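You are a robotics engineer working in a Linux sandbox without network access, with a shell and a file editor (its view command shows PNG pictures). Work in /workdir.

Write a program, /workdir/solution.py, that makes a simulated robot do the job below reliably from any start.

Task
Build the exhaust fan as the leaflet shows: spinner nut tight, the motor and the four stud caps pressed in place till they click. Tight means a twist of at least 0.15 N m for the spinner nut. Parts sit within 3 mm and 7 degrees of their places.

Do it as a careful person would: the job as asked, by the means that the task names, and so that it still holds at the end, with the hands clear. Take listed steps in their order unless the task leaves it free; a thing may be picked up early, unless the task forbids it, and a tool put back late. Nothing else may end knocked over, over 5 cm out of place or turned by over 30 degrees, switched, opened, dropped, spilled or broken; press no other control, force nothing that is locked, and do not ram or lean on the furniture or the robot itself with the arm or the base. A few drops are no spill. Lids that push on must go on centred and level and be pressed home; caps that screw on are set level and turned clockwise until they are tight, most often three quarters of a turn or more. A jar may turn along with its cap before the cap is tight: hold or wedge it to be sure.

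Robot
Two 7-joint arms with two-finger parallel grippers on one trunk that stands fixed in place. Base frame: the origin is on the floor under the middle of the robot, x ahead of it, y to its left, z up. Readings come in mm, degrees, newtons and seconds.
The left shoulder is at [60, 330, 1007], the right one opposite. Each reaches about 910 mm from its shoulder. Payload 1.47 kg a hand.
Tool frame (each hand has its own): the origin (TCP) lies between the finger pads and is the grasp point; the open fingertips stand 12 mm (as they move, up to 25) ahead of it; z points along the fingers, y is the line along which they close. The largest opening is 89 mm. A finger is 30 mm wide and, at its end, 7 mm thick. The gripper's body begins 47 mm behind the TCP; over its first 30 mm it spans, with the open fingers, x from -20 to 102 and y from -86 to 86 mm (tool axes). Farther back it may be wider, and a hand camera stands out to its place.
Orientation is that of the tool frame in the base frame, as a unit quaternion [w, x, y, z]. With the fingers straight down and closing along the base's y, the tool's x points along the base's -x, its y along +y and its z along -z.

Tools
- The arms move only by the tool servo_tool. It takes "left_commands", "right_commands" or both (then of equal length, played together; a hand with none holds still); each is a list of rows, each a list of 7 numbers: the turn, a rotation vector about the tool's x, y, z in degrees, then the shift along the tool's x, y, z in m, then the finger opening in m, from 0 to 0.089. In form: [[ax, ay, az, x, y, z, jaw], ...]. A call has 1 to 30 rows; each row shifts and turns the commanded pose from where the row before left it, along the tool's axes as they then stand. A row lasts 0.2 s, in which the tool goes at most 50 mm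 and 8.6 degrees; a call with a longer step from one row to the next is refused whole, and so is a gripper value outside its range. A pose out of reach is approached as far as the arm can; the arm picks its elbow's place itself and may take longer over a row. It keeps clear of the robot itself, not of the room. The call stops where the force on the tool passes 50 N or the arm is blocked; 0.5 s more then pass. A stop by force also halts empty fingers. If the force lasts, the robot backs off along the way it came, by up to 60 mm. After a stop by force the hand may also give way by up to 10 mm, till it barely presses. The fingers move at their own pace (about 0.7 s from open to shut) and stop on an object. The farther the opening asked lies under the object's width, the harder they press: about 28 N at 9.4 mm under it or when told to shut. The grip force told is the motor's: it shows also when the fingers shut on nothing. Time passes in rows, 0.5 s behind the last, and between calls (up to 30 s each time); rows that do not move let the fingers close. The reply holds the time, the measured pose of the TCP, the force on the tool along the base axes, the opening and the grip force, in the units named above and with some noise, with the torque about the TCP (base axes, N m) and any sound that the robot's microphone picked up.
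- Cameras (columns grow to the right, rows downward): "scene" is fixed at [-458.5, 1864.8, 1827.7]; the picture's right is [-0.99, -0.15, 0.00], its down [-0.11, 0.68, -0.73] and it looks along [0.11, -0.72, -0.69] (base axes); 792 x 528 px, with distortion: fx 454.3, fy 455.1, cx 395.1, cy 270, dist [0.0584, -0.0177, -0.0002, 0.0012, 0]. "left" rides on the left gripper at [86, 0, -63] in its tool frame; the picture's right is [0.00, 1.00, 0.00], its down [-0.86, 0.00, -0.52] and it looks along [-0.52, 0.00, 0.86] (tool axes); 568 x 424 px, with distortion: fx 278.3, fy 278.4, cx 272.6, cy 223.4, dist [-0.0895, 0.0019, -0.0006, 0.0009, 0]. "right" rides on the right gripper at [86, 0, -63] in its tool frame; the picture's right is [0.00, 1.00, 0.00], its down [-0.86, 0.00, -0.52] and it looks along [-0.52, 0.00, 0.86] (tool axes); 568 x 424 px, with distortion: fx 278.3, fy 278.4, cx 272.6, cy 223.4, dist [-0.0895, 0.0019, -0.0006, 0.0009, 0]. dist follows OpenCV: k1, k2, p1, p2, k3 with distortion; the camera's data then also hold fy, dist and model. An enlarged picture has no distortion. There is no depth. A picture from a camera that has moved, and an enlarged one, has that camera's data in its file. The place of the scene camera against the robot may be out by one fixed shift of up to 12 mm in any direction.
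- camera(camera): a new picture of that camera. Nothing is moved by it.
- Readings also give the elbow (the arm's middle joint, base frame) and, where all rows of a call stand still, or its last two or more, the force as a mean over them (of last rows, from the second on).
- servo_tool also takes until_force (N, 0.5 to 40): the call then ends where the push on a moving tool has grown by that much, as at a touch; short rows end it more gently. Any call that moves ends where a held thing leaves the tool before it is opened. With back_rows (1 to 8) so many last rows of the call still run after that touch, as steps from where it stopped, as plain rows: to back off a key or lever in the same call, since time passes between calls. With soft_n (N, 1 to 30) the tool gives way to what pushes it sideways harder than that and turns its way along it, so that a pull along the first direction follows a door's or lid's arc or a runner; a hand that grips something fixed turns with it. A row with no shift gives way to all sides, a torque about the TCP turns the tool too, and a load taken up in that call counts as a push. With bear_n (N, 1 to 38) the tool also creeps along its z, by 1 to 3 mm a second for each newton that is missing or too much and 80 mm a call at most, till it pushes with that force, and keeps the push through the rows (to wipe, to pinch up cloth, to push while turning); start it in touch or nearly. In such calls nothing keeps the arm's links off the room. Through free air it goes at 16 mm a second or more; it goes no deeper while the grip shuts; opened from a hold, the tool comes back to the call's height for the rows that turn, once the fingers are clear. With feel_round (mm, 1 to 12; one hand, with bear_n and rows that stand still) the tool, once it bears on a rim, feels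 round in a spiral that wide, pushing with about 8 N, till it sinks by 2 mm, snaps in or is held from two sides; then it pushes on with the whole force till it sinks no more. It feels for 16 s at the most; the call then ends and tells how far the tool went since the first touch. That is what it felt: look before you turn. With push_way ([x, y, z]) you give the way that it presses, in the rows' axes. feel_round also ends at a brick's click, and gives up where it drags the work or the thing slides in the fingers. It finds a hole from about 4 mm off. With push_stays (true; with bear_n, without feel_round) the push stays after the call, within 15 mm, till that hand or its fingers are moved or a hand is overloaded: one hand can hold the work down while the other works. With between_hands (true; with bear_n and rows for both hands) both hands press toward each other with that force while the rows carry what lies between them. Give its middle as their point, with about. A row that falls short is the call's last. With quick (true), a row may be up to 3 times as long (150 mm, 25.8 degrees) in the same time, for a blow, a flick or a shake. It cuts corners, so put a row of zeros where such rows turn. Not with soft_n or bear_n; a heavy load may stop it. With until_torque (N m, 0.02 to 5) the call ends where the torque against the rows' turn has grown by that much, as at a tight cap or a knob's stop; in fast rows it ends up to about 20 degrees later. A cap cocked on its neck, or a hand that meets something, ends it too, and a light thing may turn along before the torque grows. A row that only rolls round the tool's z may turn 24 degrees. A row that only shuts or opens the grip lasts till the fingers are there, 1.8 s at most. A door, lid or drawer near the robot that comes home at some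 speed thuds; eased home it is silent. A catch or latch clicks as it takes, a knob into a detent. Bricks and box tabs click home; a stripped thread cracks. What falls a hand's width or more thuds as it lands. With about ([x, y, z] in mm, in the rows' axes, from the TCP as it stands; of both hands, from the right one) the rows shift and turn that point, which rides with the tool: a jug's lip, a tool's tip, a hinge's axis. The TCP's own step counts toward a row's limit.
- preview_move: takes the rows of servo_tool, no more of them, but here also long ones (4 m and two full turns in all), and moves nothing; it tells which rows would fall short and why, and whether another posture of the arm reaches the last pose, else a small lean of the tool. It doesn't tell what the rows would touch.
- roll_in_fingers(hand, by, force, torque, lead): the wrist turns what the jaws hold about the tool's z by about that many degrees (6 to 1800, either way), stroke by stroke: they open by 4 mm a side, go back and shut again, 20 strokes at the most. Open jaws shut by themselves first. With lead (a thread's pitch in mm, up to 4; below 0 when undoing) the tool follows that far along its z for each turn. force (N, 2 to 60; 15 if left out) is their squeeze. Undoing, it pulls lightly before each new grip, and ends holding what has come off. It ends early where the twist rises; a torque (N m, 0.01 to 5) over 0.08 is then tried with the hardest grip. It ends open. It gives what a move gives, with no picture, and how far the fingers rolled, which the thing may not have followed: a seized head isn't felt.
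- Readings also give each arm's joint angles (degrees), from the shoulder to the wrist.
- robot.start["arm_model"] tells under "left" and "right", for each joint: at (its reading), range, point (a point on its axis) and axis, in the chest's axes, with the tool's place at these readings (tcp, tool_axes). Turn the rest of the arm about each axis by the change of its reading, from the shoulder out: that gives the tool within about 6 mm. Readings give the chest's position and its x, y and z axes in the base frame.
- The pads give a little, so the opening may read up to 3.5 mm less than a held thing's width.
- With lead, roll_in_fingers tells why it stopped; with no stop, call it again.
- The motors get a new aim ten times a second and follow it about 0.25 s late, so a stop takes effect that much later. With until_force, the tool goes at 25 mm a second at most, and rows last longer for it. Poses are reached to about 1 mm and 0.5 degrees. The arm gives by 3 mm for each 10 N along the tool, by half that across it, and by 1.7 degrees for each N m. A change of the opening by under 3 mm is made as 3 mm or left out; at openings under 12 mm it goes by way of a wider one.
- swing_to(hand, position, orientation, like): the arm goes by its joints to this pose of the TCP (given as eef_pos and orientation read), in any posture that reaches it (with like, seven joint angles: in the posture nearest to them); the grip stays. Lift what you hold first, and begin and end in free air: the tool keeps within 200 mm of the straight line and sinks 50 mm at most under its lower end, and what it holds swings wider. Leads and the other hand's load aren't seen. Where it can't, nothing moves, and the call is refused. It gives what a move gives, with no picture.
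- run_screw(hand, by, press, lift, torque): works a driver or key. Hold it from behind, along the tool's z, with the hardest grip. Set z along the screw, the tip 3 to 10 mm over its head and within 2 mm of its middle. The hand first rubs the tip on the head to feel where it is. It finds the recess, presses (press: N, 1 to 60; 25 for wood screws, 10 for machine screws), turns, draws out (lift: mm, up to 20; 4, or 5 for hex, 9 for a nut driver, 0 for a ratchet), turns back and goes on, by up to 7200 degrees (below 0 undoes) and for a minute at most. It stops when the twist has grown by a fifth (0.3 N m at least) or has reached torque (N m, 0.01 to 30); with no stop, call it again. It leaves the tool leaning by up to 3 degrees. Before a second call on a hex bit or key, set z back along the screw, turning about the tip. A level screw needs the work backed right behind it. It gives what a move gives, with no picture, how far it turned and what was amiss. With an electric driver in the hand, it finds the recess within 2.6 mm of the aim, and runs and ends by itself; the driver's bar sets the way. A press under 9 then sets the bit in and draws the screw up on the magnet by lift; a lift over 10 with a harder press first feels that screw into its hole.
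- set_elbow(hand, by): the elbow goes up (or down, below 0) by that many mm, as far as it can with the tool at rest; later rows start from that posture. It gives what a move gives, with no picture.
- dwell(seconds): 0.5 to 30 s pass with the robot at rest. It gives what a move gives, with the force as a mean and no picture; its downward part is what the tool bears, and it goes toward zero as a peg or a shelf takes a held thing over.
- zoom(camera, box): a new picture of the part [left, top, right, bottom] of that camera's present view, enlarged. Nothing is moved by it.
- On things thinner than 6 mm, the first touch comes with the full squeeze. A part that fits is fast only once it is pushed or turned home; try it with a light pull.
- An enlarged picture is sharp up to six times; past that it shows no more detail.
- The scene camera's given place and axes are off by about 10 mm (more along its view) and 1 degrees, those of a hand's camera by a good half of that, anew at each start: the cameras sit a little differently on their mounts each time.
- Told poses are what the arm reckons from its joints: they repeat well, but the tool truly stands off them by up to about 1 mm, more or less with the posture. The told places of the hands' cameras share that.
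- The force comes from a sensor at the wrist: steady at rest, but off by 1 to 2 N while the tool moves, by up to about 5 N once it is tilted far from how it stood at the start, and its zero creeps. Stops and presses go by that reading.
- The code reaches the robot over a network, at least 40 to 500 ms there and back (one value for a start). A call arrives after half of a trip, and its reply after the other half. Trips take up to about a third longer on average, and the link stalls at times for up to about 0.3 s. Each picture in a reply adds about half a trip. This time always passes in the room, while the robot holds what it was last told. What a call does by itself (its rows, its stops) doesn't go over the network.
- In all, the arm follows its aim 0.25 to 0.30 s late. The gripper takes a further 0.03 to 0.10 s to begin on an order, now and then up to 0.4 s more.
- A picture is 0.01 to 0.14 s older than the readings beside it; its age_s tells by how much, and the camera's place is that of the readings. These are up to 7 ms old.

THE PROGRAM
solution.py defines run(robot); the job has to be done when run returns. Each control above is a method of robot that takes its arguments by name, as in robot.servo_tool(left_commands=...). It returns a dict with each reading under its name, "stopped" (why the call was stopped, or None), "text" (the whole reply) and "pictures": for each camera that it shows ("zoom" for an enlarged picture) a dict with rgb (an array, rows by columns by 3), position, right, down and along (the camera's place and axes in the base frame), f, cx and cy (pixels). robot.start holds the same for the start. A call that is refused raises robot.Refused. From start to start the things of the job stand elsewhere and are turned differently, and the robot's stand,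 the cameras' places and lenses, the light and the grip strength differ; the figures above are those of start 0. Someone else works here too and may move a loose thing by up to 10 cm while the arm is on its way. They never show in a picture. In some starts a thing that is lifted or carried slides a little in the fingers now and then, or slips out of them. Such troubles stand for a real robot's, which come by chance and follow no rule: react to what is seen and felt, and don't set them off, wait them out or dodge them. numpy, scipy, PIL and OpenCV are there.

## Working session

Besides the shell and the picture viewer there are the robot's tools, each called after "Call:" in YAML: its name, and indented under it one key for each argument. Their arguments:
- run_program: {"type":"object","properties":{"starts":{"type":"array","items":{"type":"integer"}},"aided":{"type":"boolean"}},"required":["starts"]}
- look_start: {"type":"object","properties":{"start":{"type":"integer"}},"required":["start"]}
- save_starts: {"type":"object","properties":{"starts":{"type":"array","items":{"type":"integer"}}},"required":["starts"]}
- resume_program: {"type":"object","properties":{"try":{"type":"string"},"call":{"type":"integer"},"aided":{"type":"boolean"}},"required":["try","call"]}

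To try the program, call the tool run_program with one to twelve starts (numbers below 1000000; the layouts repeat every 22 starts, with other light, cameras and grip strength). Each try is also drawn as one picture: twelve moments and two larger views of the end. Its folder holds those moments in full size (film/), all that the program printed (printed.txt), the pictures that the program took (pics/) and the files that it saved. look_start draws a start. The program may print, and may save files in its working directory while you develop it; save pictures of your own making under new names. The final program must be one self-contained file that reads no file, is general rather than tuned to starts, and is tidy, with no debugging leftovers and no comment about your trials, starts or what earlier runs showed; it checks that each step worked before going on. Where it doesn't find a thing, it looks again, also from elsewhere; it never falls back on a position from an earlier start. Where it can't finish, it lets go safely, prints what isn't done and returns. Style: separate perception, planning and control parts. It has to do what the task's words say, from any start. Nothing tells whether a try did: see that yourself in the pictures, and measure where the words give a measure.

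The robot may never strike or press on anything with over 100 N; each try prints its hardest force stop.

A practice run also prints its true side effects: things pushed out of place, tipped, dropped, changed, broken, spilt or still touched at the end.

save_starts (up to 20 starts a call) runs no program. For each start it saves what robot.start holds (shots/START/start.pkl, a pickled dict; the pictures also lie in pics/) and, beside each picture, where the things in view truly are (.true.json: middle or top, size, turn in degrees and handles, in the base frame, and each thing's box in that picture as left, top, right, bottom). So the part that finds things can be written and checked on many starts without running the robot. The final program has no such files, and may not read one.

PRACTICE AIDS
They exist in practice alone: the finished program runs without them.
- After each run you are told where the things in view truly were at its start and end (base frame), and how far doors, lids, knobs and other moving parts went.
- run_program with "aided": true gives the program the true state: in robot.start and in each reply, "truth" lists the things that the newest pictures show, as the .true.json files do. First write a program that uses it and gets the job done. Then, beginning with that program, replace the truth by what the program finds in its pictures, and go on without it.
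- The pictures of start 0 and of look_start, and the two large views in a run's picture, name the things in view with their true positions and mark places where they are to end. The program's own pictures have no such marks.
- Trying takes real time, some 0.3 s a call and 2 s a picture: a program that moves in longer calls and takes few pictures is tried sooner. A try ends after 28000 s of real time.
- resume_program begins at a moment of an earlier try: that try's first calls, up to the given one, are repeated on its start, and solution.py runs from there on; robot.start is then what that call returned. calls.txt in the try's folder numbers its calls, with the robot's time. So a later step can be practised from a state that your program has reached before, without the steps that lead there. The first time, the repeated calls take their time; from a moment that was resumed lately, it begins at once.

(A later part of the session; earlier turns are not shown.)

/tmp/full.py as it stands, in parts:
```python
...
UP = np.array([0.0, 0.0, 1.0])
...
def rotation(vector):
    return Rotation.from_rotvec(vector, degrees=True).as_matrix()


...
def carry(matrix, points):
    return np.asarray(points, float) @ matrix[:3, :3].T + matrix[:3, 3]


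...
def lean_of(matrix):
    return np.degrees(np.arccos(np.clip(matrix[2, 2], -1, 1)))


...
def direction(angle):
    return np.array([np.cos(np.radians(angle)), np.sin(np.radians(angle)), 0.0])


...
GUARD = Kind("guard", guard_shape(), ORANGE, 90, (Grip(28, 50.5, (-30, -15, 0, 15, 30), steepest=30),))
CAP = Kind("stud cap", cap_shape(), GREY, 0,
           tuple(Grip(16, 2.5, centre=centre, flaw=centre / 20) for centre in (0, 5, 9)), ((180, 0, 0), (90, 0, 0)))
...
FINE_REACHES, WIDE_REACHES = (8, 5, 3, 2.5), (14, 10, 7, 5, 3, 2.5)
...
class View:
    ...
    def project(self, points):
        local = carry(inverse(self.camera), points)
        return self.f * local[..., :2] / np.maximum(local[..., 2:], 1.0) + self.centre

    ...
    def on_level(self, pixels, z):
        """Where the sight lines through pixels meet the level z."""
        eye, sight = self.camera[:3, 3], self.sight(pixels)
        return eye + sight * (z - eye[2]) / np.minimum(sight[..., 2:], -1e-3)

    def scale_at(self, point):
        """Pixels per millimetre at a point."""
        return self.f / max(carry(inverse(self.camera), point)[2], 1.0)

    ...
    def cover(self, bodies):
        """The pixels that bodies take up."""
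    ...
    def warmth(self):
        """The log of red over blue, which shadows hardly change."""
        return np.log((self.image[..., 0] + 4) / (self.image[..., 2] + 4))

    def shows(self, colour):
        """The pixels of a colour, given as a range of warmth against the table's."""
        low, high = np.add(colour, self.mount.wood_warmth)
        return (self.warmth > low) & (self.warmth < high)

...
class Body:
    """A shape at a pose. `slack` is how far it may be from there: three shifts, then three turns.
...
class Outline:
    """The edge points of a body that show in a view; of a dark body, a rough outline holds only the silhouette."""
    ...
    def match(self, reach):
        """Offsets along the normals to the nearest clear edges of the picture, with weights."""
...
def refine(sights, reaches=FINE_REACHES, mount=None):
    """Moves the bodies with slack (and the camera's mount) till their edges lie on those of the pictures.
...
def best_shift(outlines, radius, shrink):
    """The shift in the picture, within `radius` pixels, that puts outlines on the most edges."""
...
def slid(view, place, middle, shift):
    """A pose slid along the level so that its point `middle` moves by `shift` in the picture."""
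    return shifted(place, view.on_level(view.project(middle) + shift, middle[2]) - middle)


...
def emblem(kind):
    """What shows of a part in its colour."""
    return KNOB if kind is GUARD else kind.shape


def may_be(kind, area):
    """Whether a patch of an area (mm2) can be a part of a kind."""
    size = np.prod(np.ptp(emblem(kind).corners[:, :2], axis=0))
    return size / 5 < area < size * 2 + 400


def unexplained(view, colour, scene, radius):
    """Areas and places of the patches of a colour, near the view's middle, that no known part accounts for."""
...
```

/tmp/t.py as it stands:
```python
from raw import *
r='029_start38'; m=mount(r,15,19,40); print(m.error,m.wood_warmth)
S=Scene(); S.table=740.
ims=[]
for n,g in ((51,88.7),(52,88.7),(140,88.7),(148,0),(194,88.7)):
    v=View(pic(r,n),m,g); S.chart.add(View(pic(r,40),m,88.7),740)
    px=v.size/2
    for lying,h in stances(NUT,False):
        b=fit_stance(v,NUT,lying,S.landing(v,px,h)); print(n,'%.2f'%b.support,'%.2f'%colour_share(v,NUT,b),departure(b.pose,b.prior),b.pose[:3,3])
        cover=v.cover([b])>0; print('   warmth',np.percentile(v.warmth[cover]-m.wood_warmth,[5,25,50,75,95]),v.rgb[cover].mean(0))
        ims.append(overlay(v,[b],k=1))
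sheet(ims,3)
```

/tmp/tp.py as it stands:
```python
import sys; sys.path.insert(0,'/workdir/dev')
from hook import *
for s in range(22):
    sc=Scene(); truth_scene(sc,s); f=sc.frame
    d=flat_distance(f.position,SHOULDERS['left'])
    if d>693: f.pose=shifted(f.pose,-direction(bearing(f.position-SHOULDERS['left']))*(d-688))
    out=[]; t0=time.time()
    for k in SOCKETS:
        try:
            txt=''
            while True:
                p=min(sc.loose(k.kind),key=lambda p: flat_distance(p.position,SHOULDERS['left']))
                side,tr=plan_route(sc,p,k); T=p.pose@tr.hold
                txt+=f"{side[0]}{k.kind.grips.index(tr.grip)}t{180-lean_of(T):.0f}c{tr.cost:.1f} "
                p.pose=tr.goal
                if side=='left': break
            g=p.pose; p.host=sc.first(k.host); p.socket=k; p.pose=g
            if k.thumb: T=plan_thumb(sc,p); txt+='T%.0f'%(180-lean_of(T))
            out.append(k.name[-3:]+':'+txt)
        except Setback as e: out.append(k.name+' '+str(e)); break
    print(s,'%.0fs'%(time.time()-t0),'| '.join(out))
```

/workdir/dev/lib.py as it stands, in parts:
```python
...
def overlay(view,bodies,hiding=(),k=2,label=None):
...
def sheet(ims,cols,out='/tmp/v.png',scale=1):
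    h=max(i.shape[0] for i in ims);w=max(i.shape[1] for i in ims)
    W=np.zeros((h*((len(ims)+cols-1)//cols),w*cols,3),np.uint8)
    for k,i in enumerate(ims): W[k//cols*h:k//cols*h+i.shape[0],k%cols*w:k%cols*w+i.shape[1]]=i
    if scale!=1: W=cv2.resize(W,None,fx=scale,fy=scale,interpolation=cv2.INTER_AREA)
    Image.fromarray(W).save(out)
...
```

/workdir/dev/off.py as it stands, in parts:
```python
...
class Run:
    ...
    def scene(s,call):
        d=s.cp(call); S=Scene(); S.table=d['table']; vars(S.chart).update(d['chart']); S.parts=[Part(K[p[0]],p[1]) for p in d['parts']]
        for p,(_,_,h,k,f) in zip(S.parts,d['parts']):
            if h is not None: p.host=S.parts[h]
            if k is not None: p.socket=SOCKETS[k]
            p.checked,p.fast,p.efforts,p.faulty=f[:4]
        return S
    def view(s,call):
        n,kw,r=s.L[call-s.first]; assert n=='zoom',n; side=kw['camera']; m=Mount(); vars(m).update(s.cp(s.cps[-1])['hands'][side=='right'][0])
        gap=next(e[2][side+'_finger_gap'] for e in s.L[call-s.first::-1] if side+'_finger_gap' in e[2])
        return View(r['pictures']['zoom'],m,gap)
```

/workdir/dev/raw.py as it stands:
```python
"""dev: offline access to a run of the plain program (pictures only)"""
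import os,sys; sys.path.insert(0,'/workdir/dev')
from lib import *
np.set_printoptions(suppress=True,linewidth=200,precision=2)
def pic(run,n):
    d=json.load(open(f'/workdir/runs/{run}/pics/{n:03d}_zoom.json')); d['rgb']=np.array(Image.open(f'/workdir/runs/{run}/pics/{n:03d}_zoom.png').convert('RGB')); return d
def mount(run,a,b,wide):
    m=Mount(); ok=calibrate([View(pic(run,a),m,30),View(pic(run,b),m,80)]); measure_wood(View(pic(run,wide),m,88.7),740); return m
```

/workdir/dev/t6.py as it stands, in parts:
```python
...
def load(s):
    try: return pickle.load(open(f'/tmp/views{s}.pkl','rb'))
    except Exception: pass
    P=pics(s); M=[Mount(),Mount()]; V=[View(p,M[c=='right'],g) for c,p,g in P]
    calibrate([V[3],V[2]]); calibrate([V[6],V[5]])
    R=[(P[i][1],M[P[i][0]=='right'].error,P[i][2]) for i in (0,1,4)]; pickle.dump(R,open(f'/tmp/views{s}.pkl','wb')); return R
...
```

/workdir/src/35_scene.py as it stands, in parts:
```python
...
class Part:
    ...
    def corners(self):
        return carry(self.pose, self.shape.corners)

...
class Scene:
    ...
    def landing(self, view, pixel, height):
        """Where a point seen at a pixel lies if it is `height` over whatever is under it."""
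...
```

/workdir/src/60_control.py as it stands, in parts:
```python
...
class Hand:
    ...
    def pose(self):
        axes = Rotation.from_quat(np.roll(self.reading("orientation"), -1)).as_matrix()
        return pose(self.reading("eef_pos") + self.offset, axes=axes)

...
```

View /tmp/v.png

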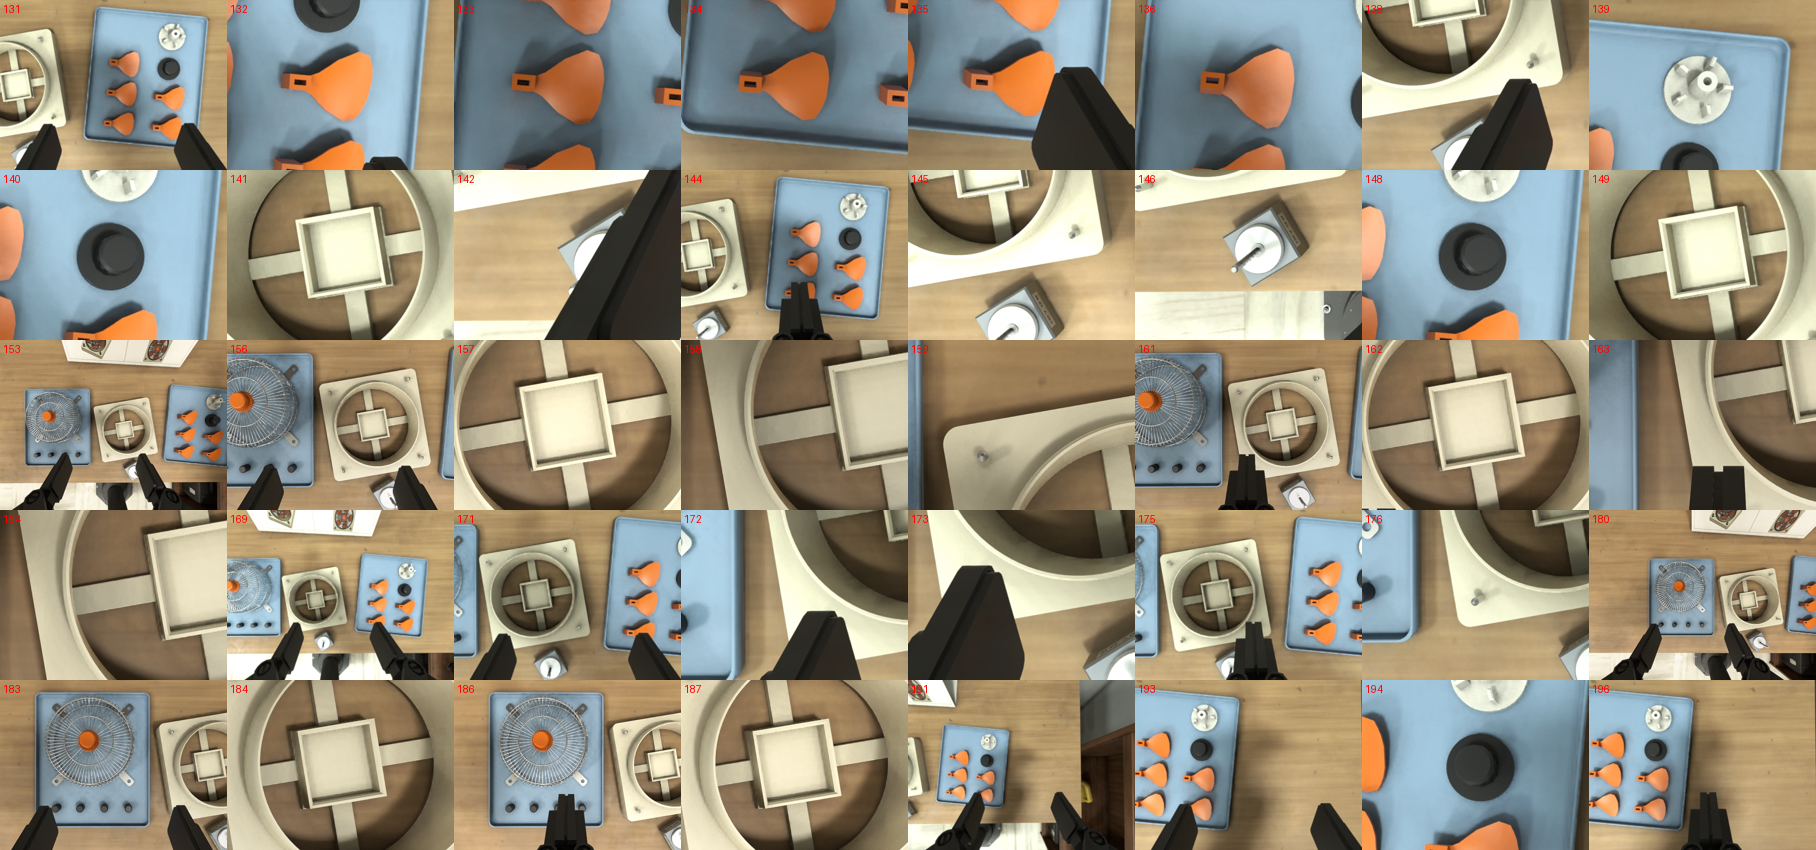

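```bash
cd /workdir/dev; cp /tmp/t.py t_.py; python t_.py
```

```text
[[ 1.   -0.01  0.   -4.83]
 [ 0.01  1.    0.   -1.3 ]
 [-0.   -0.    1.    3.54]
 [ 0.    0.    0.    1.  ]] 0.5100000000000009
51 0.12 0.44 [11.2   9.05 -0.05  0.13  0.24  1.03] [643.7   25.46 739.85]
   warmth [-0.44 -0.38 -0.35 -0.02  0.09] [175.53 171.56 146.13]
52 0.63 0.98 [-1.73  1.   -0.79  0.49  1.17  0.73] [ 711.23 -298.59  743.11]
   warmth [-0.71 -0.53 -0.52 -0.51 -0.48] [55.04 58.14 57.01]
140 0.55 0.98 [-0.8   1.13  0.09  0.98  1.73  0.52] [ 711.15 -298.36  743.99]
   warmth [-0.72 -0.53 -0.52 -0.51 -0.49] [59.86 63.24 62.11]
148 0.54 0.98 [-0.82  1.26  0.35  1.15  1.8   0.53] [ 711.13 -298.24  744.25]
   warmth [-0.72 -0.53 -0.52 -0.51 -0.49] [59.12 62.47 61.34]
194 0.76 0.98 [-1.07 -1.76 -2.28 -0.03  0.51  1.56] [ 711.05 -298.96  741.62]
   warmth [-0.69 -0.51 -0.5  -0.49 -0.46] [48.25 50.58 49.11]
```

```bash
cd /workdir; for r in 018_start0 027_start19; do grep -B5 "left the" runs/$r/log.txt | grep -v SEE | cut -c1-190; echo; done; python - <<'E'
import pickle,glob,numpy as np
for f in sorted(glob.glob('/workdir/runs/028_*/drops.pkl')):
    D=pickle.load(open(f,'rb')); print(f.split('/')[-2],[(d['kind'][-4:],round(d['truth']['tilt'])) for d in D])
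print(D[0]['truth'])
E
```

```text
 384  810.5 l servo 3  [583.0, 348.4, 794.9] h4.1 t24.5 F [0.2, 0.0, 0.1] M [-0.02, 0.03, -0.01] g 28.1 
 386  812.8 l servo 4 {'until_force': 8} [582.1, 348.5, 775.0] h3.7 t25.0 F [-0.1, -0.2, -0.1] M [0.01, -0.03, 0.0] g 28.1 
 387  814.2 l servo 1  [581.9, 348.4, 775.2] h3.6 t25.5 F [-0.2, -0.2, 0.4] M [0.05, 0.02, 0.01] g 16.0 
 388  817.4 l servo11  [582.2, 348.9, 881.2] h3.7 t25.1 F [0.1, -0.2, -0.3] M [0.02, 0.01, 0.01] g 16.0 
 389  821.1 l servo14  [751.6, 57.2, 883.0] h-42.5 t25.0 F [0.1, 0.0, 0.2] M [-0.01, 0.04, -0.02] g 0.0 stopped in row 14 (left hand): the held thing left the tool; the commanded pose is now

 511  902.7 l servo 3  [735.8, 355.7, 839.6] h-11.5 t0.1 F [-0.2, -0.5, 0.1] M [0.08, -0.02, -0.02] g 40.0 
 513  904.7 l servo 4 {'until_force': 8} [735.2, 355.2, 819.8] h-11.5 t0.5 F [-0.1, -0.5, 0.1] M [0.09, 0.0, -0.01] g 40.0 
 514  905.9 l servo 1  [734.9, 355.2, 820.3] h-11.5 t0.5 F [-0.4, -0.6, 0.5] M [0.0, 0.0, -0.06] g 27.6 
 515  908.1 l servo 9  [734.6, 355.7, 891.9] h-11.5 t0.4 F [0.1, -0.2, -0.1] M [0.04, 0.04, -0.02] g 0.0 stopped in row 8 (left hand): the held thing left the tool; the commanded pose is now
SETBACK in complete the left hand did not get there: stopped in row 8 (left hand): the held thing left the tool; the commanded pose is now the measured one

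028_start1 [('vane', 90), ('vane', 89), ('vane', 21), ('vane', 22), (' cap', 88), (' cap', 90), (' cap', 90), (' cap', 0)]
028_start20 [('hub', 0), ('vane', 37), (' nut', 23), ('uard', 16), (' cap', 0), (' cap', 0), (' cap', 0), (' cap', 0)]
028_start21 [('vane', 21), ('vane', 21), (' cap', 0), (' cap', 90), (' cap', 0), (' cap', 90)]
028_start3 [('vane', 21), (' nut', 0), (' cap', 0), (' cap', 90), (' cap', 0), (' cap', 0)]
028_start4 [('vane', 21), (' nut', 20), (' cap', 88), (' cap', 90), (' cap', 0), (' cap', 0)]
028_start8 [('vane', 31), (' nut', 180), (' cap', 0), (' cap', 90), (' cap', 0), (' cap', 180)]
{'name': 'orange fan vane', 'centre': [572.0, -13.0, 751.0], 'size': [62.0, 50.0, 18.0], 'yaw': -169.0, 'tilt': 31, 'foot_top_z': [725.0, 777.0]}
```

```bash
cd /workdir/dev; ls -la /tmp/id_* ; cat > t_.py <<'E'
from off import *
from collections import defaultdict
G=defaultdict(list)
for d in sorted(glob.glob('/workdir/runs/027_*'))+sorted(glob.glob('/workdir/runs/026_*')):
    R=Run(d.split('/')[-1]); cp=R.cps[1]; S=R.scene(cp)
    for call in range(R.cps[0],cp):
        n,kw,r=R.L[call-R.first]
        if n!='zoom': continue
        v=R.view(call)
        if not 300<v.f<500 : continue
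        b=v.image.mean(2); med=np.median(b); free=cv2.dilate(v.cover(v.fingers),np.ones((9,9)))==0
        for p in S.parts:
            if p.kind is GUARD: continue
            c=(cv2.erode(v.cover([p]),np.ones((5,5)))>0)&free
            if c.sum()>30: G[p.kind.name].append([*np.percentile(b[c]/med,[5,50,90]),*np.percentile(v.warmth[c]-v.mount.wood_warmth,[10,50,90]),med])
for k,a in G.items():
    a=np.array(a); print(k,len(a)); print(np.percentile(a,[0,5,50,95,100],axis=0))
E
python t_.py
```

```text
-rw-r--r-- 1 agent agent  30276 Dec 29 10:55 /tmp/id_a.pkl
-rw-r--r-- 1 agent agent 174053 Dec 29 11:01 /tmp/id_a.pkl.ev
-rw-r--r-- 1 agent agent  32635 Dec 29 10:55 /tmp/id_b.pkl
-rw-r--r-- 1 agent agent 195119 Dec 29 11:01 /tmp/id_b.pkl.ev
frame 127
[[  0.5    0.63   0.7   -0.45  -0.39  -0.33  80.61]
 [  0.53   0.76   0.91  -0.41  -0.38  -0.3   97.66]
 [  0.69   1.37   1.64  -0.38  -0.36  -0.25 122.22]
 [  0.81   1.53   1.82  -0.3   -0.27  -0.17 145.31]
 [  0.93   1.85   2.24  -0.21  -0.18  -0.15 161.17]]
vane 329
[[  0.21   0.48   0.55  -0.81  -0.72  -0.56  80.61]
 [  0.41   0.61   0.73  -0.61   0.36   0.65  93.53]
 [  0.64   0.9    1.04   0.39   0.66   0.89 116.  ]
 [  0.87   1.26   1.37   0.7    0.96   1.28 150.12]
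 [  1.67   1.69   1.72   0.87   1.27   1.4  161.17]]
motor 65
[[  0.25   0.6    0.93  -0.9   -0.61  -0.56  89.5 ]
 [  0.52   0.72   0.95  -0.82  -0.57  -0.5   95.45]
 [  0.61   0.83   1.02  -0.6   -0.5   -0.47 119.37]
 [  0.86   1.39   1.57  -0.36  -0.29   0.   142.66]
 [  0.95   1.47   1.59  -0.34  -0.27   0.06 161.17]]
stud cap 191
[[  0.12   0.15   0.25  -0.94  -0.86  -0.81  88.8 ]
 [  0.15   0.35   0.45  -0.87  -0.56  -0.53 100.42]
 [  0.3    0.61   0.74  -0.71  -0.53  -0.51 125.6 ]
 [  0.91   1.08   1.28  -0.38  -0.37  -0.18 144.47]
 [  1.34   1.49   1.59  -0.34  -0.03   0.09 150.65]]
hub 59
[[  0.69   1.24   1.45  -0.5   -0.47  -0.46  85.92]
 [  0.73   1.31   1.51  -0.49  -0.47  -0.46  93.27]
 [  0.98   1.46   1.65  -0.47  -0.46  -0.44 115.06]
 [  1.13   1.58   1.78  -0.44  -0.43  -0.42 135.54]
 [  1.18   2.02   2.21  -0.44  -0.43  -0.42 161.17]]
spinner nut 59
[[  0.07   0.15   0.19  -0.68  -0.54  -0.51  80.61]
 [  0.09   0.16   0.21  -0.64  -0.54  -0.51  93.27]
 [  0.19   0.35   0.4   -0.56  -0.51  -0.48 115.06]
 [  0.64   0.92   1.1   -0.5   -0.43  -0.37 135.54]
 [  0.71   0.97   1.2   -0.49  -0.42  -0.36 161.17]]
```

```bash
cd /workdir/dev; cat > dd.py <<'E'
"""dev: the drop data"""
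from off import *
BYNAME={k.name:k for k in K}
def drops(pattern='028_*'):
    for f in sorted(glob.glob(f'/workdir/runs/{pattern}/drops.pkl')):
        R=Run(f.split('/')[-2])
        for d in pickle.load(open(f,'rb')):
            yield f.split('/')[-2].replace('start',''),R,d,BYNAME[d['kind']],R.scene(d['cp']),np.array(d['truth']['centre'])
E
cat > t_.py <<'E'
from dd import *
ims=[]
for name,R,d,k,S,c in drops():
    v=R.view(d['wide']); P=unexplained(v,k.colour,S,400)
    px=v.project(c); near=sorted((np.linalg.norm(v.project(p)-px)/v.scale_at(c),a) for a,p in P)[:1]
    ok=near and near[0][0]<8 and may_be(k,near[0][1])
    print(name,d['close'],k.name[-4:],c,d['truth']['tilt'],np.round(near),len(P),'' if ok else 'NOT')
    if not ok:
        im=v.rgb.copy(); m=v.shows(k.colour); im2=im.copy(); im2[m]=im2[m]*.5+[127,0,127]
        u,w=np.clip(px.astype(int),70,v.size-70); ims+=[cv2.resize(np.hstack([i[w-70:w+70,u-70:u+70] for i in (im,im2)]),None,fx=2,fy=2)]
sheet(ims,3)
E
python t_.py
```

```text
028_1 200 vane [683.  72. 768.] 90 [[  6. 797.]] 3 
028_1 236 vane [679. 103. 759.] 89 [[  16. 3446.]] 3 NOT
028_1 274 vane [586.  11. 747.] 21 [[   8. 1332.]] 2 
028_1 293 vane [550. -13. 748.] 22 [[  16. 2816.]] 2 NOT
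028_1 357  cap [709. 267. 752.] 88 [[  3. 173.]] 12 
028_1 374  cap [761. 266. 752.] 90 [[  1. 179.]] 8 
028_1 391  cap [606. 387. 752.] 90 [[ 4. 43.]] 12 NOT
028_1 408  cap [600. 343. 751.] 0 [[  1. 163.]] 11 
028_20 139 hub [523.  -1. 751.] 0 [[   6. 2337.]] 8 
028_20 157 vane [ 624. -126.  754.] 37 [[   6. 2013.]] 1 
028_20 203  nut [ 673. -184.  762.] 23 [[  8. 985.]] 5 NOT
028_20 221 uard [705. 195. 798.] 16 [[  10. 1807.]] 1 NOT
028_20 247  cap [610. 307. 751.] 0 [[98. 15.]] 23 NOT
028_20 264  cap [608. 256. 751.] 0 [[  2. 180.]] 47 
028_20 281  cap [609. 357. 751.] 0 [[  1. 186.]] 41 
028_20 299  cap [622. -10. 777.] 0 [[   61. 11114.]] 29 NOT
028_21 213 vane [513.  36. 747.] 21 [[   3. 1675.]] 4 
028_21 231 vane [525. -39. 747.] 21 [[ 12. 869.]] 6 NOT
028_21 329  cap [748.  62. 822.] 0 [[  2. 388.]] 8 
028_21 346  cap [735. 241. 752.] 90 [[  2. 143.]] 15 
028_21 363  cap [632. 182. 773.] 0 [[   78. 11410.]] 14 NOT
028_21 380  cap [600. 234. 752.] 90 [[  4. 151.]] 19 
028_3 399 vane [ 662. -108.  751.] 21 [[ 18. 650.]] 3 NOT
028_3 435  nut [571.  24. 749.] 0 [[   4. 1754.]] 4 
028_3 478  cap [751.  68. 822.] 0 [[  1. 558.]] 19 
028_3 495  cap [734. 260. 752.] 90 [[  3. 165.]] 13 
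028_3 512  cap [598. 359. 751.] 0 [[  2. 155.]] 5 
028_3 529  cap [606. 153. 773.] 0 [[  68. 8157.]] 20 NOT
028_4 294 vane [532.  52. 747.] 21 [[   4. 1939.]] 2 
028_4 314  nut [592. -29. 760.] 20 [[   5. 1800.]] 3 
028_4 340  cap [769. 225. 748.] 88 [[45. 43.]] 5 NOT
028_4 357  cap [737. 296. 748.] 90 [[  3. 184.]] 9 
028_4 374  cap [615. 441. 751.] 0 [[  3. 171.]] 9 
028_4 391  cap [611. 495. 751.] 0 [[  2. 171.]] 10 
028_8 327 vane [572. -13. 751.] 31 [[   4. 1632.]] 3 
028_8 364  nut [564.  47. 749.] 180 [[ 17. 177.]] 3 NOT
028_8 404  cap [724. 200. 822.] 0 [[  3. 452.]] 23 
028_8 421  cap [776. 264. 748.] 90 [[  4. 148.]] 26 
028_8 438  cap [629. 242. 773.] 0 [[42. 50.]] 11 NOT
028_8 456  cap [502. 251. 747.] 180 [[ 2. 71.]] 16 
```

View /tmp/v.png

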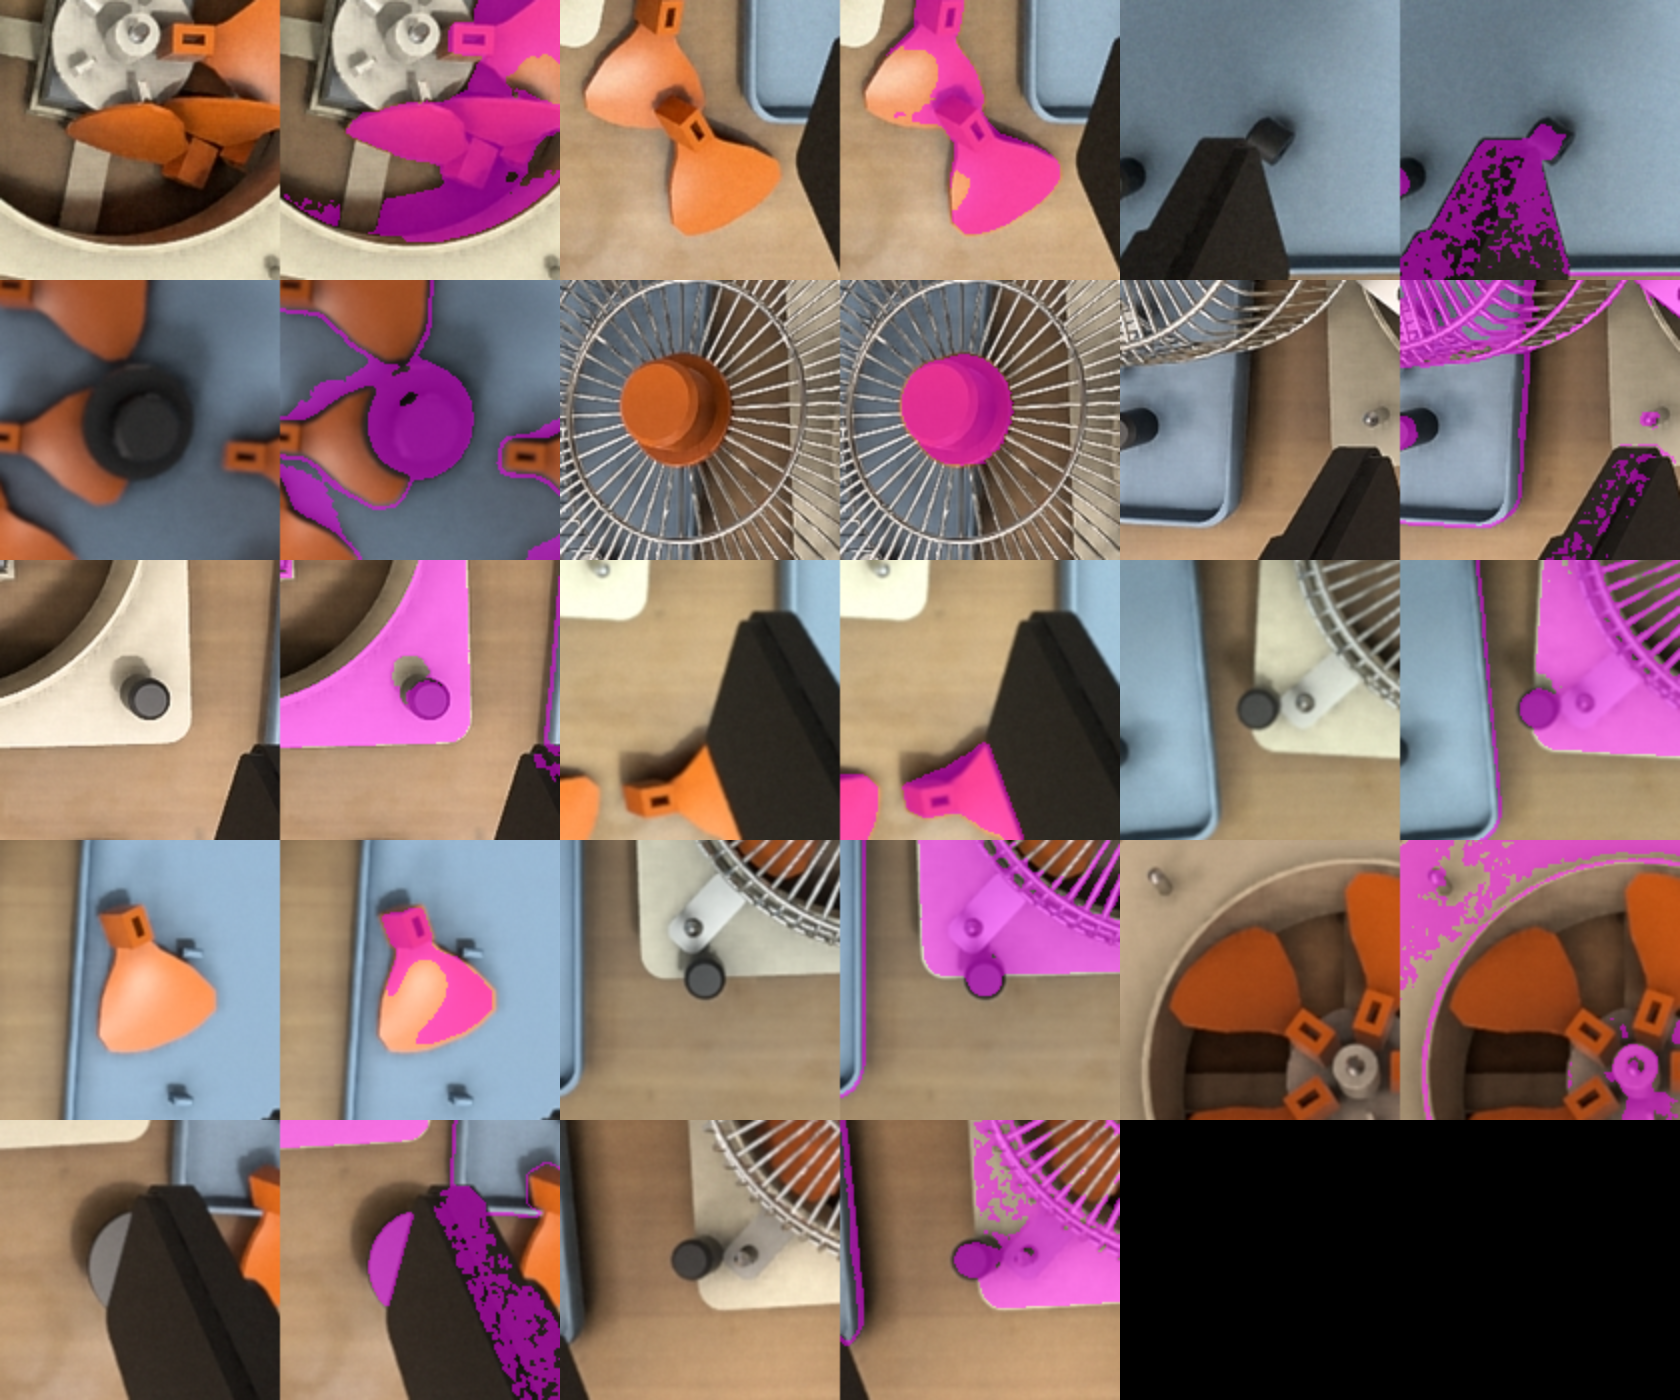

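```bash
cd /workdir/dev; cat > tum.py <<'E'
from dd import *
def best_match2(view, bodies, radius, hiding=(), tries=3, reaches=FINE_REACHES, cell=0.5):
    for body in bodies:
        centre = body.corners.mean(axis=0)
        scale = view.scale_at(centre)
        outline = Outline(view, body, hiding, rough=True)
        if len(outline.index) > 15:
            body.support, shift = best_shift([outline], radius * scale, max(1, round(scale * cell)))
            body.pose = slid(view, body.pose, centre, shift)
    promising = sorted(bodies, key=lambda body: -body.support)[:tries]
    for body in promising:
        body.coarse=body.support
        refine([(view, [body], hiding)], reaches)
    return promising
def attitudes(kind,step=15):
    for lean in range(0, 181, step):
        for heading in np.linspace(0, 360, max(1, round(360/step * np.sin(np.radians(lean)))), endpoint=False):
            for turn in range(0, kind.symmetry or 1, step):
                yield rotation(direction(heading) * lean) @ rotation(UP * turn)
def cshare(view, kind, body):
    cover = cv2.erode(view.cover([Body(emblem(kind), body.pose)]), np.ones((5, 5))) > 0
    cover &= (view.cover(view.fingers) == 0)&(view.image.max(axis=2)<240)
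    return (view.shows(kind.colour) & cover).sum() / max(cover.sum(), 50)
def rough_support(view,body,hiding=()):
    o=Outline(view,body,hiding,rough=True)
    if len(o.index)<6: return 0
    off,cl=o.match(2.5); return (cl*(np.abs(off)<1.5)).sum()/max(len(cl),20)
def tumbled(view,kind,pixel,scene,step=15,cell=1.0,tries=20):
    ground=scene.landing(view,pixel,10)[2]-10; G=[]
    for axes in attitudes(kind,step):
        lying=pose(axes=axes)@pose(-emblem(kind).cloud.mean(axis=0)); h=-carry(lying,kind.shape.corners)[:,2].min()
        G.append(Body(kind.shape,pose(view.on_level(pixel,ground+h))@lying,(15,15,8,15,15,15)))
    size=np.ptp(emblem(kind).corners[:,0])
    return best_match2(view,G,6+size/3,(),tries,(20,)+WIDE_REACHES,max(.5,size/60*cell))
if __name__=='__main__':
    ims=[]
    for name,R,d,k,S,c in drops():
        if k.name[-3:] not in sys.argv[1] or (k is CAP and d['truth']['tilt']==0 and c[2]<760): continue
        v=R.view(d['close']); t=time.time(); P=tumbled(v,k,v.project(c)+np.random.uniform(-3,3,2)*v.scale_at(c),S)
        m=[(.5*b.support+.5*rough_support(v,b))*min(1,cshare(v,k,b)/.8)**2 for b in P]; i=int(np.argmax(m)); b=P[i]
        mid=carry(b.pose,(k.shape.corners.min(0)+k.shape.corners.max(0))/2)
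        print(name,d['close'],k.name[-4:],d['truth']['tilt'],'-> %.0f'%lean_of(b.pose),mid-c,'rank',i,'m %.2f s %.2f r %.2f c %.2f'%(m[i],b.support,rough_support(v,b),cshare(v,k,b)),'%.0fs'%(time.time()-t),[(round(lean_of(P[j].pose)),round(float(m[j]),2)) for j in np.argsort(m)[::-1][1:12:2]],flush=True)
        ims.append(overlay(v,[b],k=1,label=f"{name} {d['close']}"))
    sheet(ims,5,'/tmp/v%s.png'%sys.argv[2],.62)
E
python tum.py cap 1 > /tmp/o1 & python tum.py "ane nut hub" 2 > /tmp/o2; wait; cat /tmp/o1 /tmp/o2
```

```text
028_1 357  cap 88 -> 88 [ 0.53 -2.91 -0.25] rank 0 m 0.83 s 0.82 r 0.84 c 0.85 1s [(84, 0.82), (144, 0.73), (102, 0.7), (73, 0.65), (105, 0.63), (84, 0.61)]
028_1 374  cap 90 -> 88 [ 1.93 -0.2  -4.81] rank 1 m 0.79 s 0.83 r 0.79 c 0.79 1s [(53, 0.79), (89, 0.77), (161, 0.75), (51, 0.73), (54, 0.73), (53, 0.71)]
028_1 391  cap 90 -> 90 [ 0.31 -2.09 -1.83] rank 11 m 0.82 s 0.87 r 0.96 c 0.76 2s [(124, 0.54), (32, 0.52), (148, 0.52), (160, 0.51), (40, 0.5), (33, 0.5)]
028_20 299  cap 0 -> 0 [ 1.58 -0.95  0.77] rank 19 m 0.97 s 0.96 r 0.97 c 0.81 1s [(180, 0.95), (0, 0.94), (180, 0.94), (180, 0.94), (3, 0.8), (147, 0.78)]
028_21 329  cap 0 -> 177 [-1.83  2.05 -1.06] rank 5 m 0.81 s 0.79 r 0.83 c 0.95 1s [(3, 0.78), (156, 0.77), (152, 0.77), (150, 0.75), (149, 0.71), (148, 0.69)]
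028_21 346  cap 90 -> 91 [-0.91  1.99 -5.18] rank 10 m 0.89 s 0.85 r 0.93 c 0.86 1s [(78, 0.83), (99, 0.74), (78, 0.73), (102, 0.72), (152, 0.63), (170, 0.61)]
028_21 363  cap 0 -> 169 [-3.72  2.13 -4.52] rank 14 m 0.99 s 0.99 r 0.99 c 1.00 1s [(11, 0.98), (10, 0.98), (1, 0.91), (179, 0.91), (179, 0.9), (179, 0.9)]
028_21 380  cap 90 -> 90 [-3.69  1.22 -4.24] rank 0 m 0.86 s 0.85 r 0.92 c 0.79 1s [(153, 0.58), (172, 0.55), (123, 0.52), (118, 0.28), (43, 0.25), (123, 0.23)]
028_3 478  cap 0 -> 179 [ 1.48 -1.14 -2.35] rank 11 m 0.86 s 0.85 r 0.87 c 0.97 1s [(179, 0.86), (179, 0.85), (1, 0.85), (1, 0.83), (110, 0.79), (124, 0.77)]
028_3 495  cap 90 -> 90 [ 2.57 -0.78 -3.17] rank 0 m 0.93 s 0.89 r 0.97 c 0.88 1s [(90, 0.91), (87, 0.74), (72, 0.7), (123, 0.68), (105, 0.67), (90, 0.67)]
028_3 529  cap 0 -> 168 [-0.18 -1.08 -4.11] rank 10 m 0.99 s 0.99 r 0.99 c 1.00 1s [(12, 0.98), (178, 0.83), (156, 0.71), (153, 0.63), (160, 0.6), (21, 0.58)]
028_4 340  cap 88 -> 36 [-5.98 -8.36 47.45] rank 0 m 0.00 s 0.21 r 0.34 c 0.00 1s [(53, 0.0), (29, 0.0), (8, 0.0), (67, 0.0), (35, 0.0), (145, 0.0)]
028_4 357  cap 90 -> 92 [-0.86  2.85 14.71] rank 7 m 0.49 s 0.55 r 0.57 c 0.74 1s [(88, 0.46), (150, 0.46), (151, 0.44), (139, 0.41), (4, 0.38), (174, 0.36)]
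028_8 404  cap 0 -> 168 [-0.03 -0.34  4.65] rank 15 m 0.75 s 0.75 r 0.84 c 0.77 1s [(169, 0.72), (96, 0.66), (103, 0.6), (90, 0.58), (58, 0.51), (165, 0.45)]
028_8 421  cap 90 -> 90 [ 2.53  2.26 -4.74] rank 5 m 0.65 s 0.72 r 0.74 c 0.76 1s [(90, 0.64), (89, 0.64), (144, 0.57), (145, 0.55), (100, 0.53), (175, 0.5)]
028_8 438  cap 0 -> 180 [ 0.86  1.85 -2.96] rank 1 m 0.91 s 0.91 r 0.90 c 0.88 1s [(180, 0.9), (0, 0.89), (0, 0.89), (137, 0.75), (139, 0.74), (140, 0.73)]
028_8 456  cap 180 -> 178 [-0.43  0.69 -1.82] rank 10 m 0.66 s 0.96 r 0.96 c 0.66 1s [(178, 0.66), (178, 0.65), (121, 0.59), (118, 0.58), (2, 0.57), (2, 0.57)]
028_1 200 vane 90 -> 90 [ 0.05 -2.34  1.74] rank 4 m 0.90 s 0.90 r 0.90 c 0.94 13s [(90, 0.87), (88, 0.12), (92, 0.12), (94, 0.08), (73, 0.02), (107, 0.01)]
028_1 236 vane 89 -> 79 [ 8.47 -3.97 12.24] rank 13 m 0.40 s 0.40 r 0.40 c 0.93 13s [(105, 0.2), (109, 0.08), (138, 0.05), (108, 0.02), (79, 0.01), (75, 0.01)]
028_1 274 vane 21 -> 21 [-0.5  -2.7   0.82] rank 3 m 0.82 s 0.95 r 0.94 c 0.74 12s [(159, 0.82), (21, 0.82), (155, 0.51), (155, 0.5), (154, 0.49), (26, 0.47)]
028_1 293 vane 22 -> 22 [-0.42 -2.45  0.64] rank 2 m 0.96 s 0.96 r 0.96 c 0.99 12s [(22, 0.96), (158, 0.95), (161, 0.54), (160, 0.43), (145, 0.42), (103, 0.4)]
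028_20 139 hub 0 -> 180 [  2.01  -0.5  -18.48] rank 13 m 0.91 s 0.91 r 0.91 c 0.91 7s [(180, 0.91), (180, 0.9), (180, 0.9), (180, 0.9), (180, 0.9), (180, 0.9)]
028_20 157 vane 37 -> 37 [-1.36 -0.89  0.87] rank 2 m 0.89 s 0.89 r 0.89 c 0.99 15s [(37, 0.89), (37, 0.89), (143, 0.89), (143, 0.89), (143, 0.89), (143, 0.88)]
028_20 203  nut 23 -> 157 [  0.88   3.53 -13.21] rank 18 m 0.88 s 0.81 r 0.94 c 0.97 2s [(157, 0.88), (23, 0.85), (23, 0.85), (23, 0.84), (163, 0.73), (11, 0.63)]
028_21 213 vane 21 -> 21 [-0.96  1.31  1.15] rank 15 m 0.81 s 0.81 r 0.81 c 1.00 12s [(159, 0.8), (158, 0.52), (151, 0.49), (154, 0.48), (26, 0.46), (27, 0.45)]
028_21 231 vane 21 -> 59 [15.69 10.38 14.5 ] rank 13 m 0.44 s 0.47 r 0.47 c 0.77 13s [(61, 0.42), (123, 0.33), (91, 0.09), (76, 0.08), (119, 0.03), (75, 0.01)]
028_3 399 vane 21 -> 21 [ 1.47 -1.04  0.69] rank 13 m 0.94 s 0.94 r 0.94 c 0.91 12s [(21, 0.94), (168, 0.58), (142, 0.49), (152, 0.35), (89, 0.01), (119, 0.0)]
028_3 435  nut 0 -> 165 [  1.86  -1.95 -11.7 ] rank 15 m 0.96 s 0.96 r 0.97 c 0.91 2s [(166, 0.96), (158, 0.95), (176, 0.88), (14, 0.77), (16, 0.77), (21, 0.76)]
028_4 294 vane 21 -> 21 [ 1.35 -0.87 -1.05] rank 13 m 0.86 s 0.86 r 0.86 c 1.00 13s [(21, 0.86), (159, 0.85), (159, 0.85), (15, 0.54), (163, 0.49), (15, 0.43)]
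028_4 314  nut 20 -> 19 [ 2.08 -1.43  0.08] rank 11 m 0.84 s 0.84 r 0.84 c 0.98 2s [(19, 0.84), (139, 0.69), (154, 0.67), (151, 0.62), (152, 0.6), (41, 0.57)]
028_8 327 vane 31 -> 31 [1.32 0.89 0.29] rank 8 m 0.93 s 0.93 r 0.93 c 0.83 13s [(149, 0.93), (149, 0.93), (140, 0.4), (119, 0.2), (121, 0.16), (60, 0.14)]
028_8 364  nut 180 -> 160 [9.52 5.78 1.31] rank 5 m 0.19 s 0.75 r 0.77 c 0.39 2s [(157, 0.18), (152, 0.18), (148, 0.18), (154, 0.18), (150, 0.17), (161, 0.16)]
```

View /tmp/v1.png

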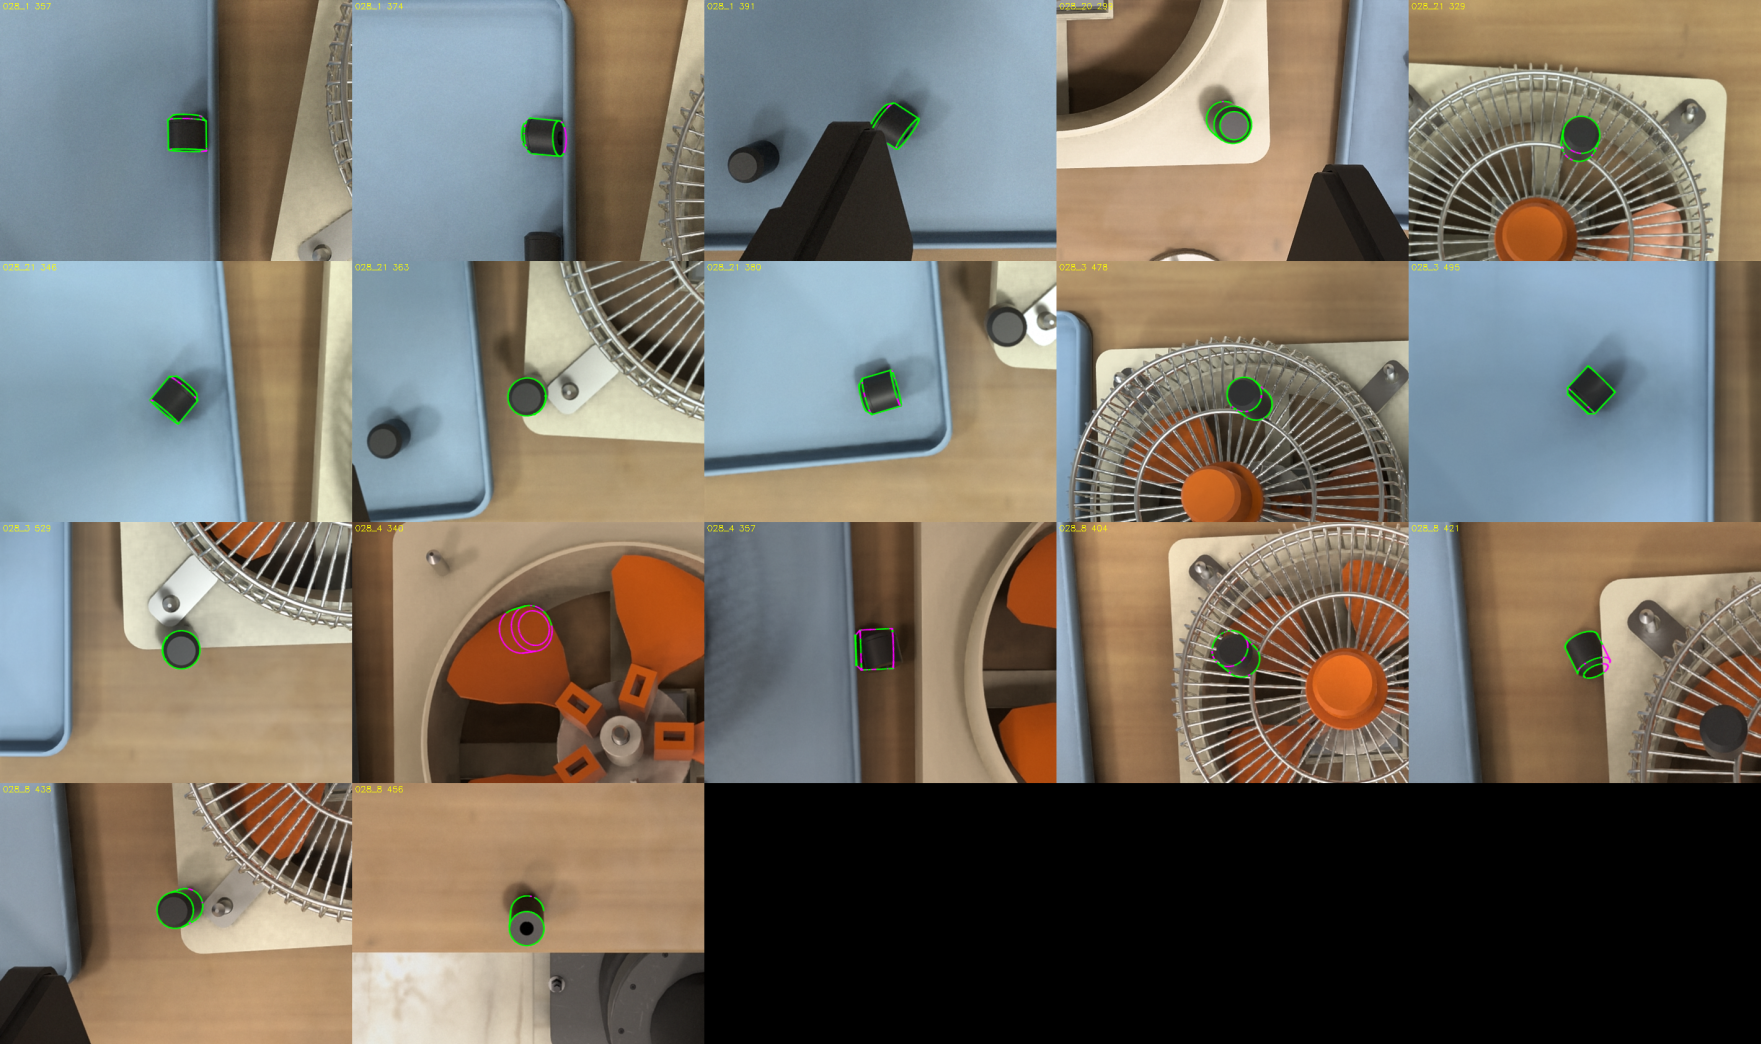

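```bash
cd /workdir/dev; python - <<'E'
import pickle,numpy as np
s=pickle.load(open('/workdir/shots/0/start.pkl','rb'))
for k,v in s['arm_model']['left'].items(): print(k,np.round(v,2).tolist() if not isinstance(v,str) else v)
print(s['arm_model']['right']['range'])
E
cat tp.py; cat sub.py; ls
```

```text
at [38.56, -17.79, -15.27, 126.24, -4.89, 71.04, -154.41]
range [[-175.0, 175.0], [-116.0, 118.0], [-175.0, 175.0], [-3.0, 181.0], [-175.0, 175.0], [-95.0, 178.0], [-175.0, 175.0]]
point [[60.0, 330.0, 0.0], [60.0, 330.0, 0.0], [-10.0, 385.8, 279.0], [36.3, 366.6, 294.5], [353.9, 221.8, 256.1], [353.9, 221.8, 256.1], [422.5, 189.0, 159.1]]
axis [[0.0, 0.0, -1.0], [0.62, 0.78, 0.0], [0.24, -0.19, -0.95], [0.41, 0.91, -0.08], [-0.85, 0.41, 0.33], [0.43, 0.9, 0.0], [0.0, -0.0, 1.0]]
"""dev: offline plan check over the layouts"""
import os; os.chdir('/tmp'); import sys; sys.path.insert(0,'/workdir/dev')
from hook import *
for s in map(int,sys.argv[1:] or range(22)):
    t=time.time(); S=Scene(); truth_scene(S,s); out=[]
    for p in S.parts: p.local=facing(p.kind,p.local)
    d=plan_drag(S)
    if d: S.frame.local=shifted(S.frame.local,d[1]); C=S.chart.CELLS; 
    for k in SOCKETS:
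        txt=''
        for _ in range(3):
            try: part,side,tr=choose_part(S,k)
            except Setback as e: txt+='FAIL'; part=S.loose(k.kind)[0]; tr=Transfer(0,goal=socket_pose(S,k)); break
            txt+='%s%.0f/%.0f'%(side[0],tr.cost,180-lean_of(tr.hold))
            if side=='left': break
            part.local=tr.goal@k.kind.rest[0]
        host=S.first(k.host); part.local=inverse(host.pose)@tr.goal; part.host,part.socket=host,k
        if k.kind is HUB: part.local=part.local@pose(yaw=np.random.uniform(-36,36))
        out.append(txt)
    print(s,'drag %.0f'%(np.linalg.norm(d[1]) if d else 0),' '.join(out),'%.0fs'%(time.time()-t),flush=True)
def sub(p,*pairs):
    p=p if p.startswith('/') else '/workdir/src/'+p
    s=open(p).read()
    for a,b in zip(pairs[::2],pairs[1::2]):
        assert a in s,(p,a); s=s.replace(a,b)
    open(p,'w').write(s)
def between(p,a,b,new):
    p=p if p.startswith('/') else '/workdir/src/'+p
    s=open(p).read(); i=s.index(a); j=s.index(b,i+1) if b else len(s)
    open(p,'w').write(s[:i]+new+s[j:])
__pycache__
base.py
base2.py
cal0.py
dd.py
drops.py
evid.py
ex.py
fallback_v1.py
fitL.pkl
fitL.py
fitL2.pkl
fitL2.py
fitP.py
fitR.pkl
fitR.py
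fitR2.pkl
fitR2.py
fitgeo.py
hook.py
jit.py
lg.sh
lib.py
log.txt
mkid.py
models0.py
mont.py
off.py
ov.py
pics.py
raw.py
shid.py
st.py
sub.py
t1.py
t2.py
t2b.py
t3.py
t4.py
t5.py
t6.py
t7.py
t8.py
t9.py
t_.py
tp.py
tum.py
vis.pyTraceback (most recent call last):
  File "<stdin>", line 3, in <module>
    return _wrapfunc(a, 'round', decimals=decimals, out=out)
    return _wrapit(obj, method, *args, **kwds)
    result = getattr(arr, method)(*args, **kwds)
numpy._core._exceptions._UFuncOutputCastingError: Cannot cast ufunc 'multiply' output from dtype('float64') to dtype('bool') with casting rule 'same_kind'
```

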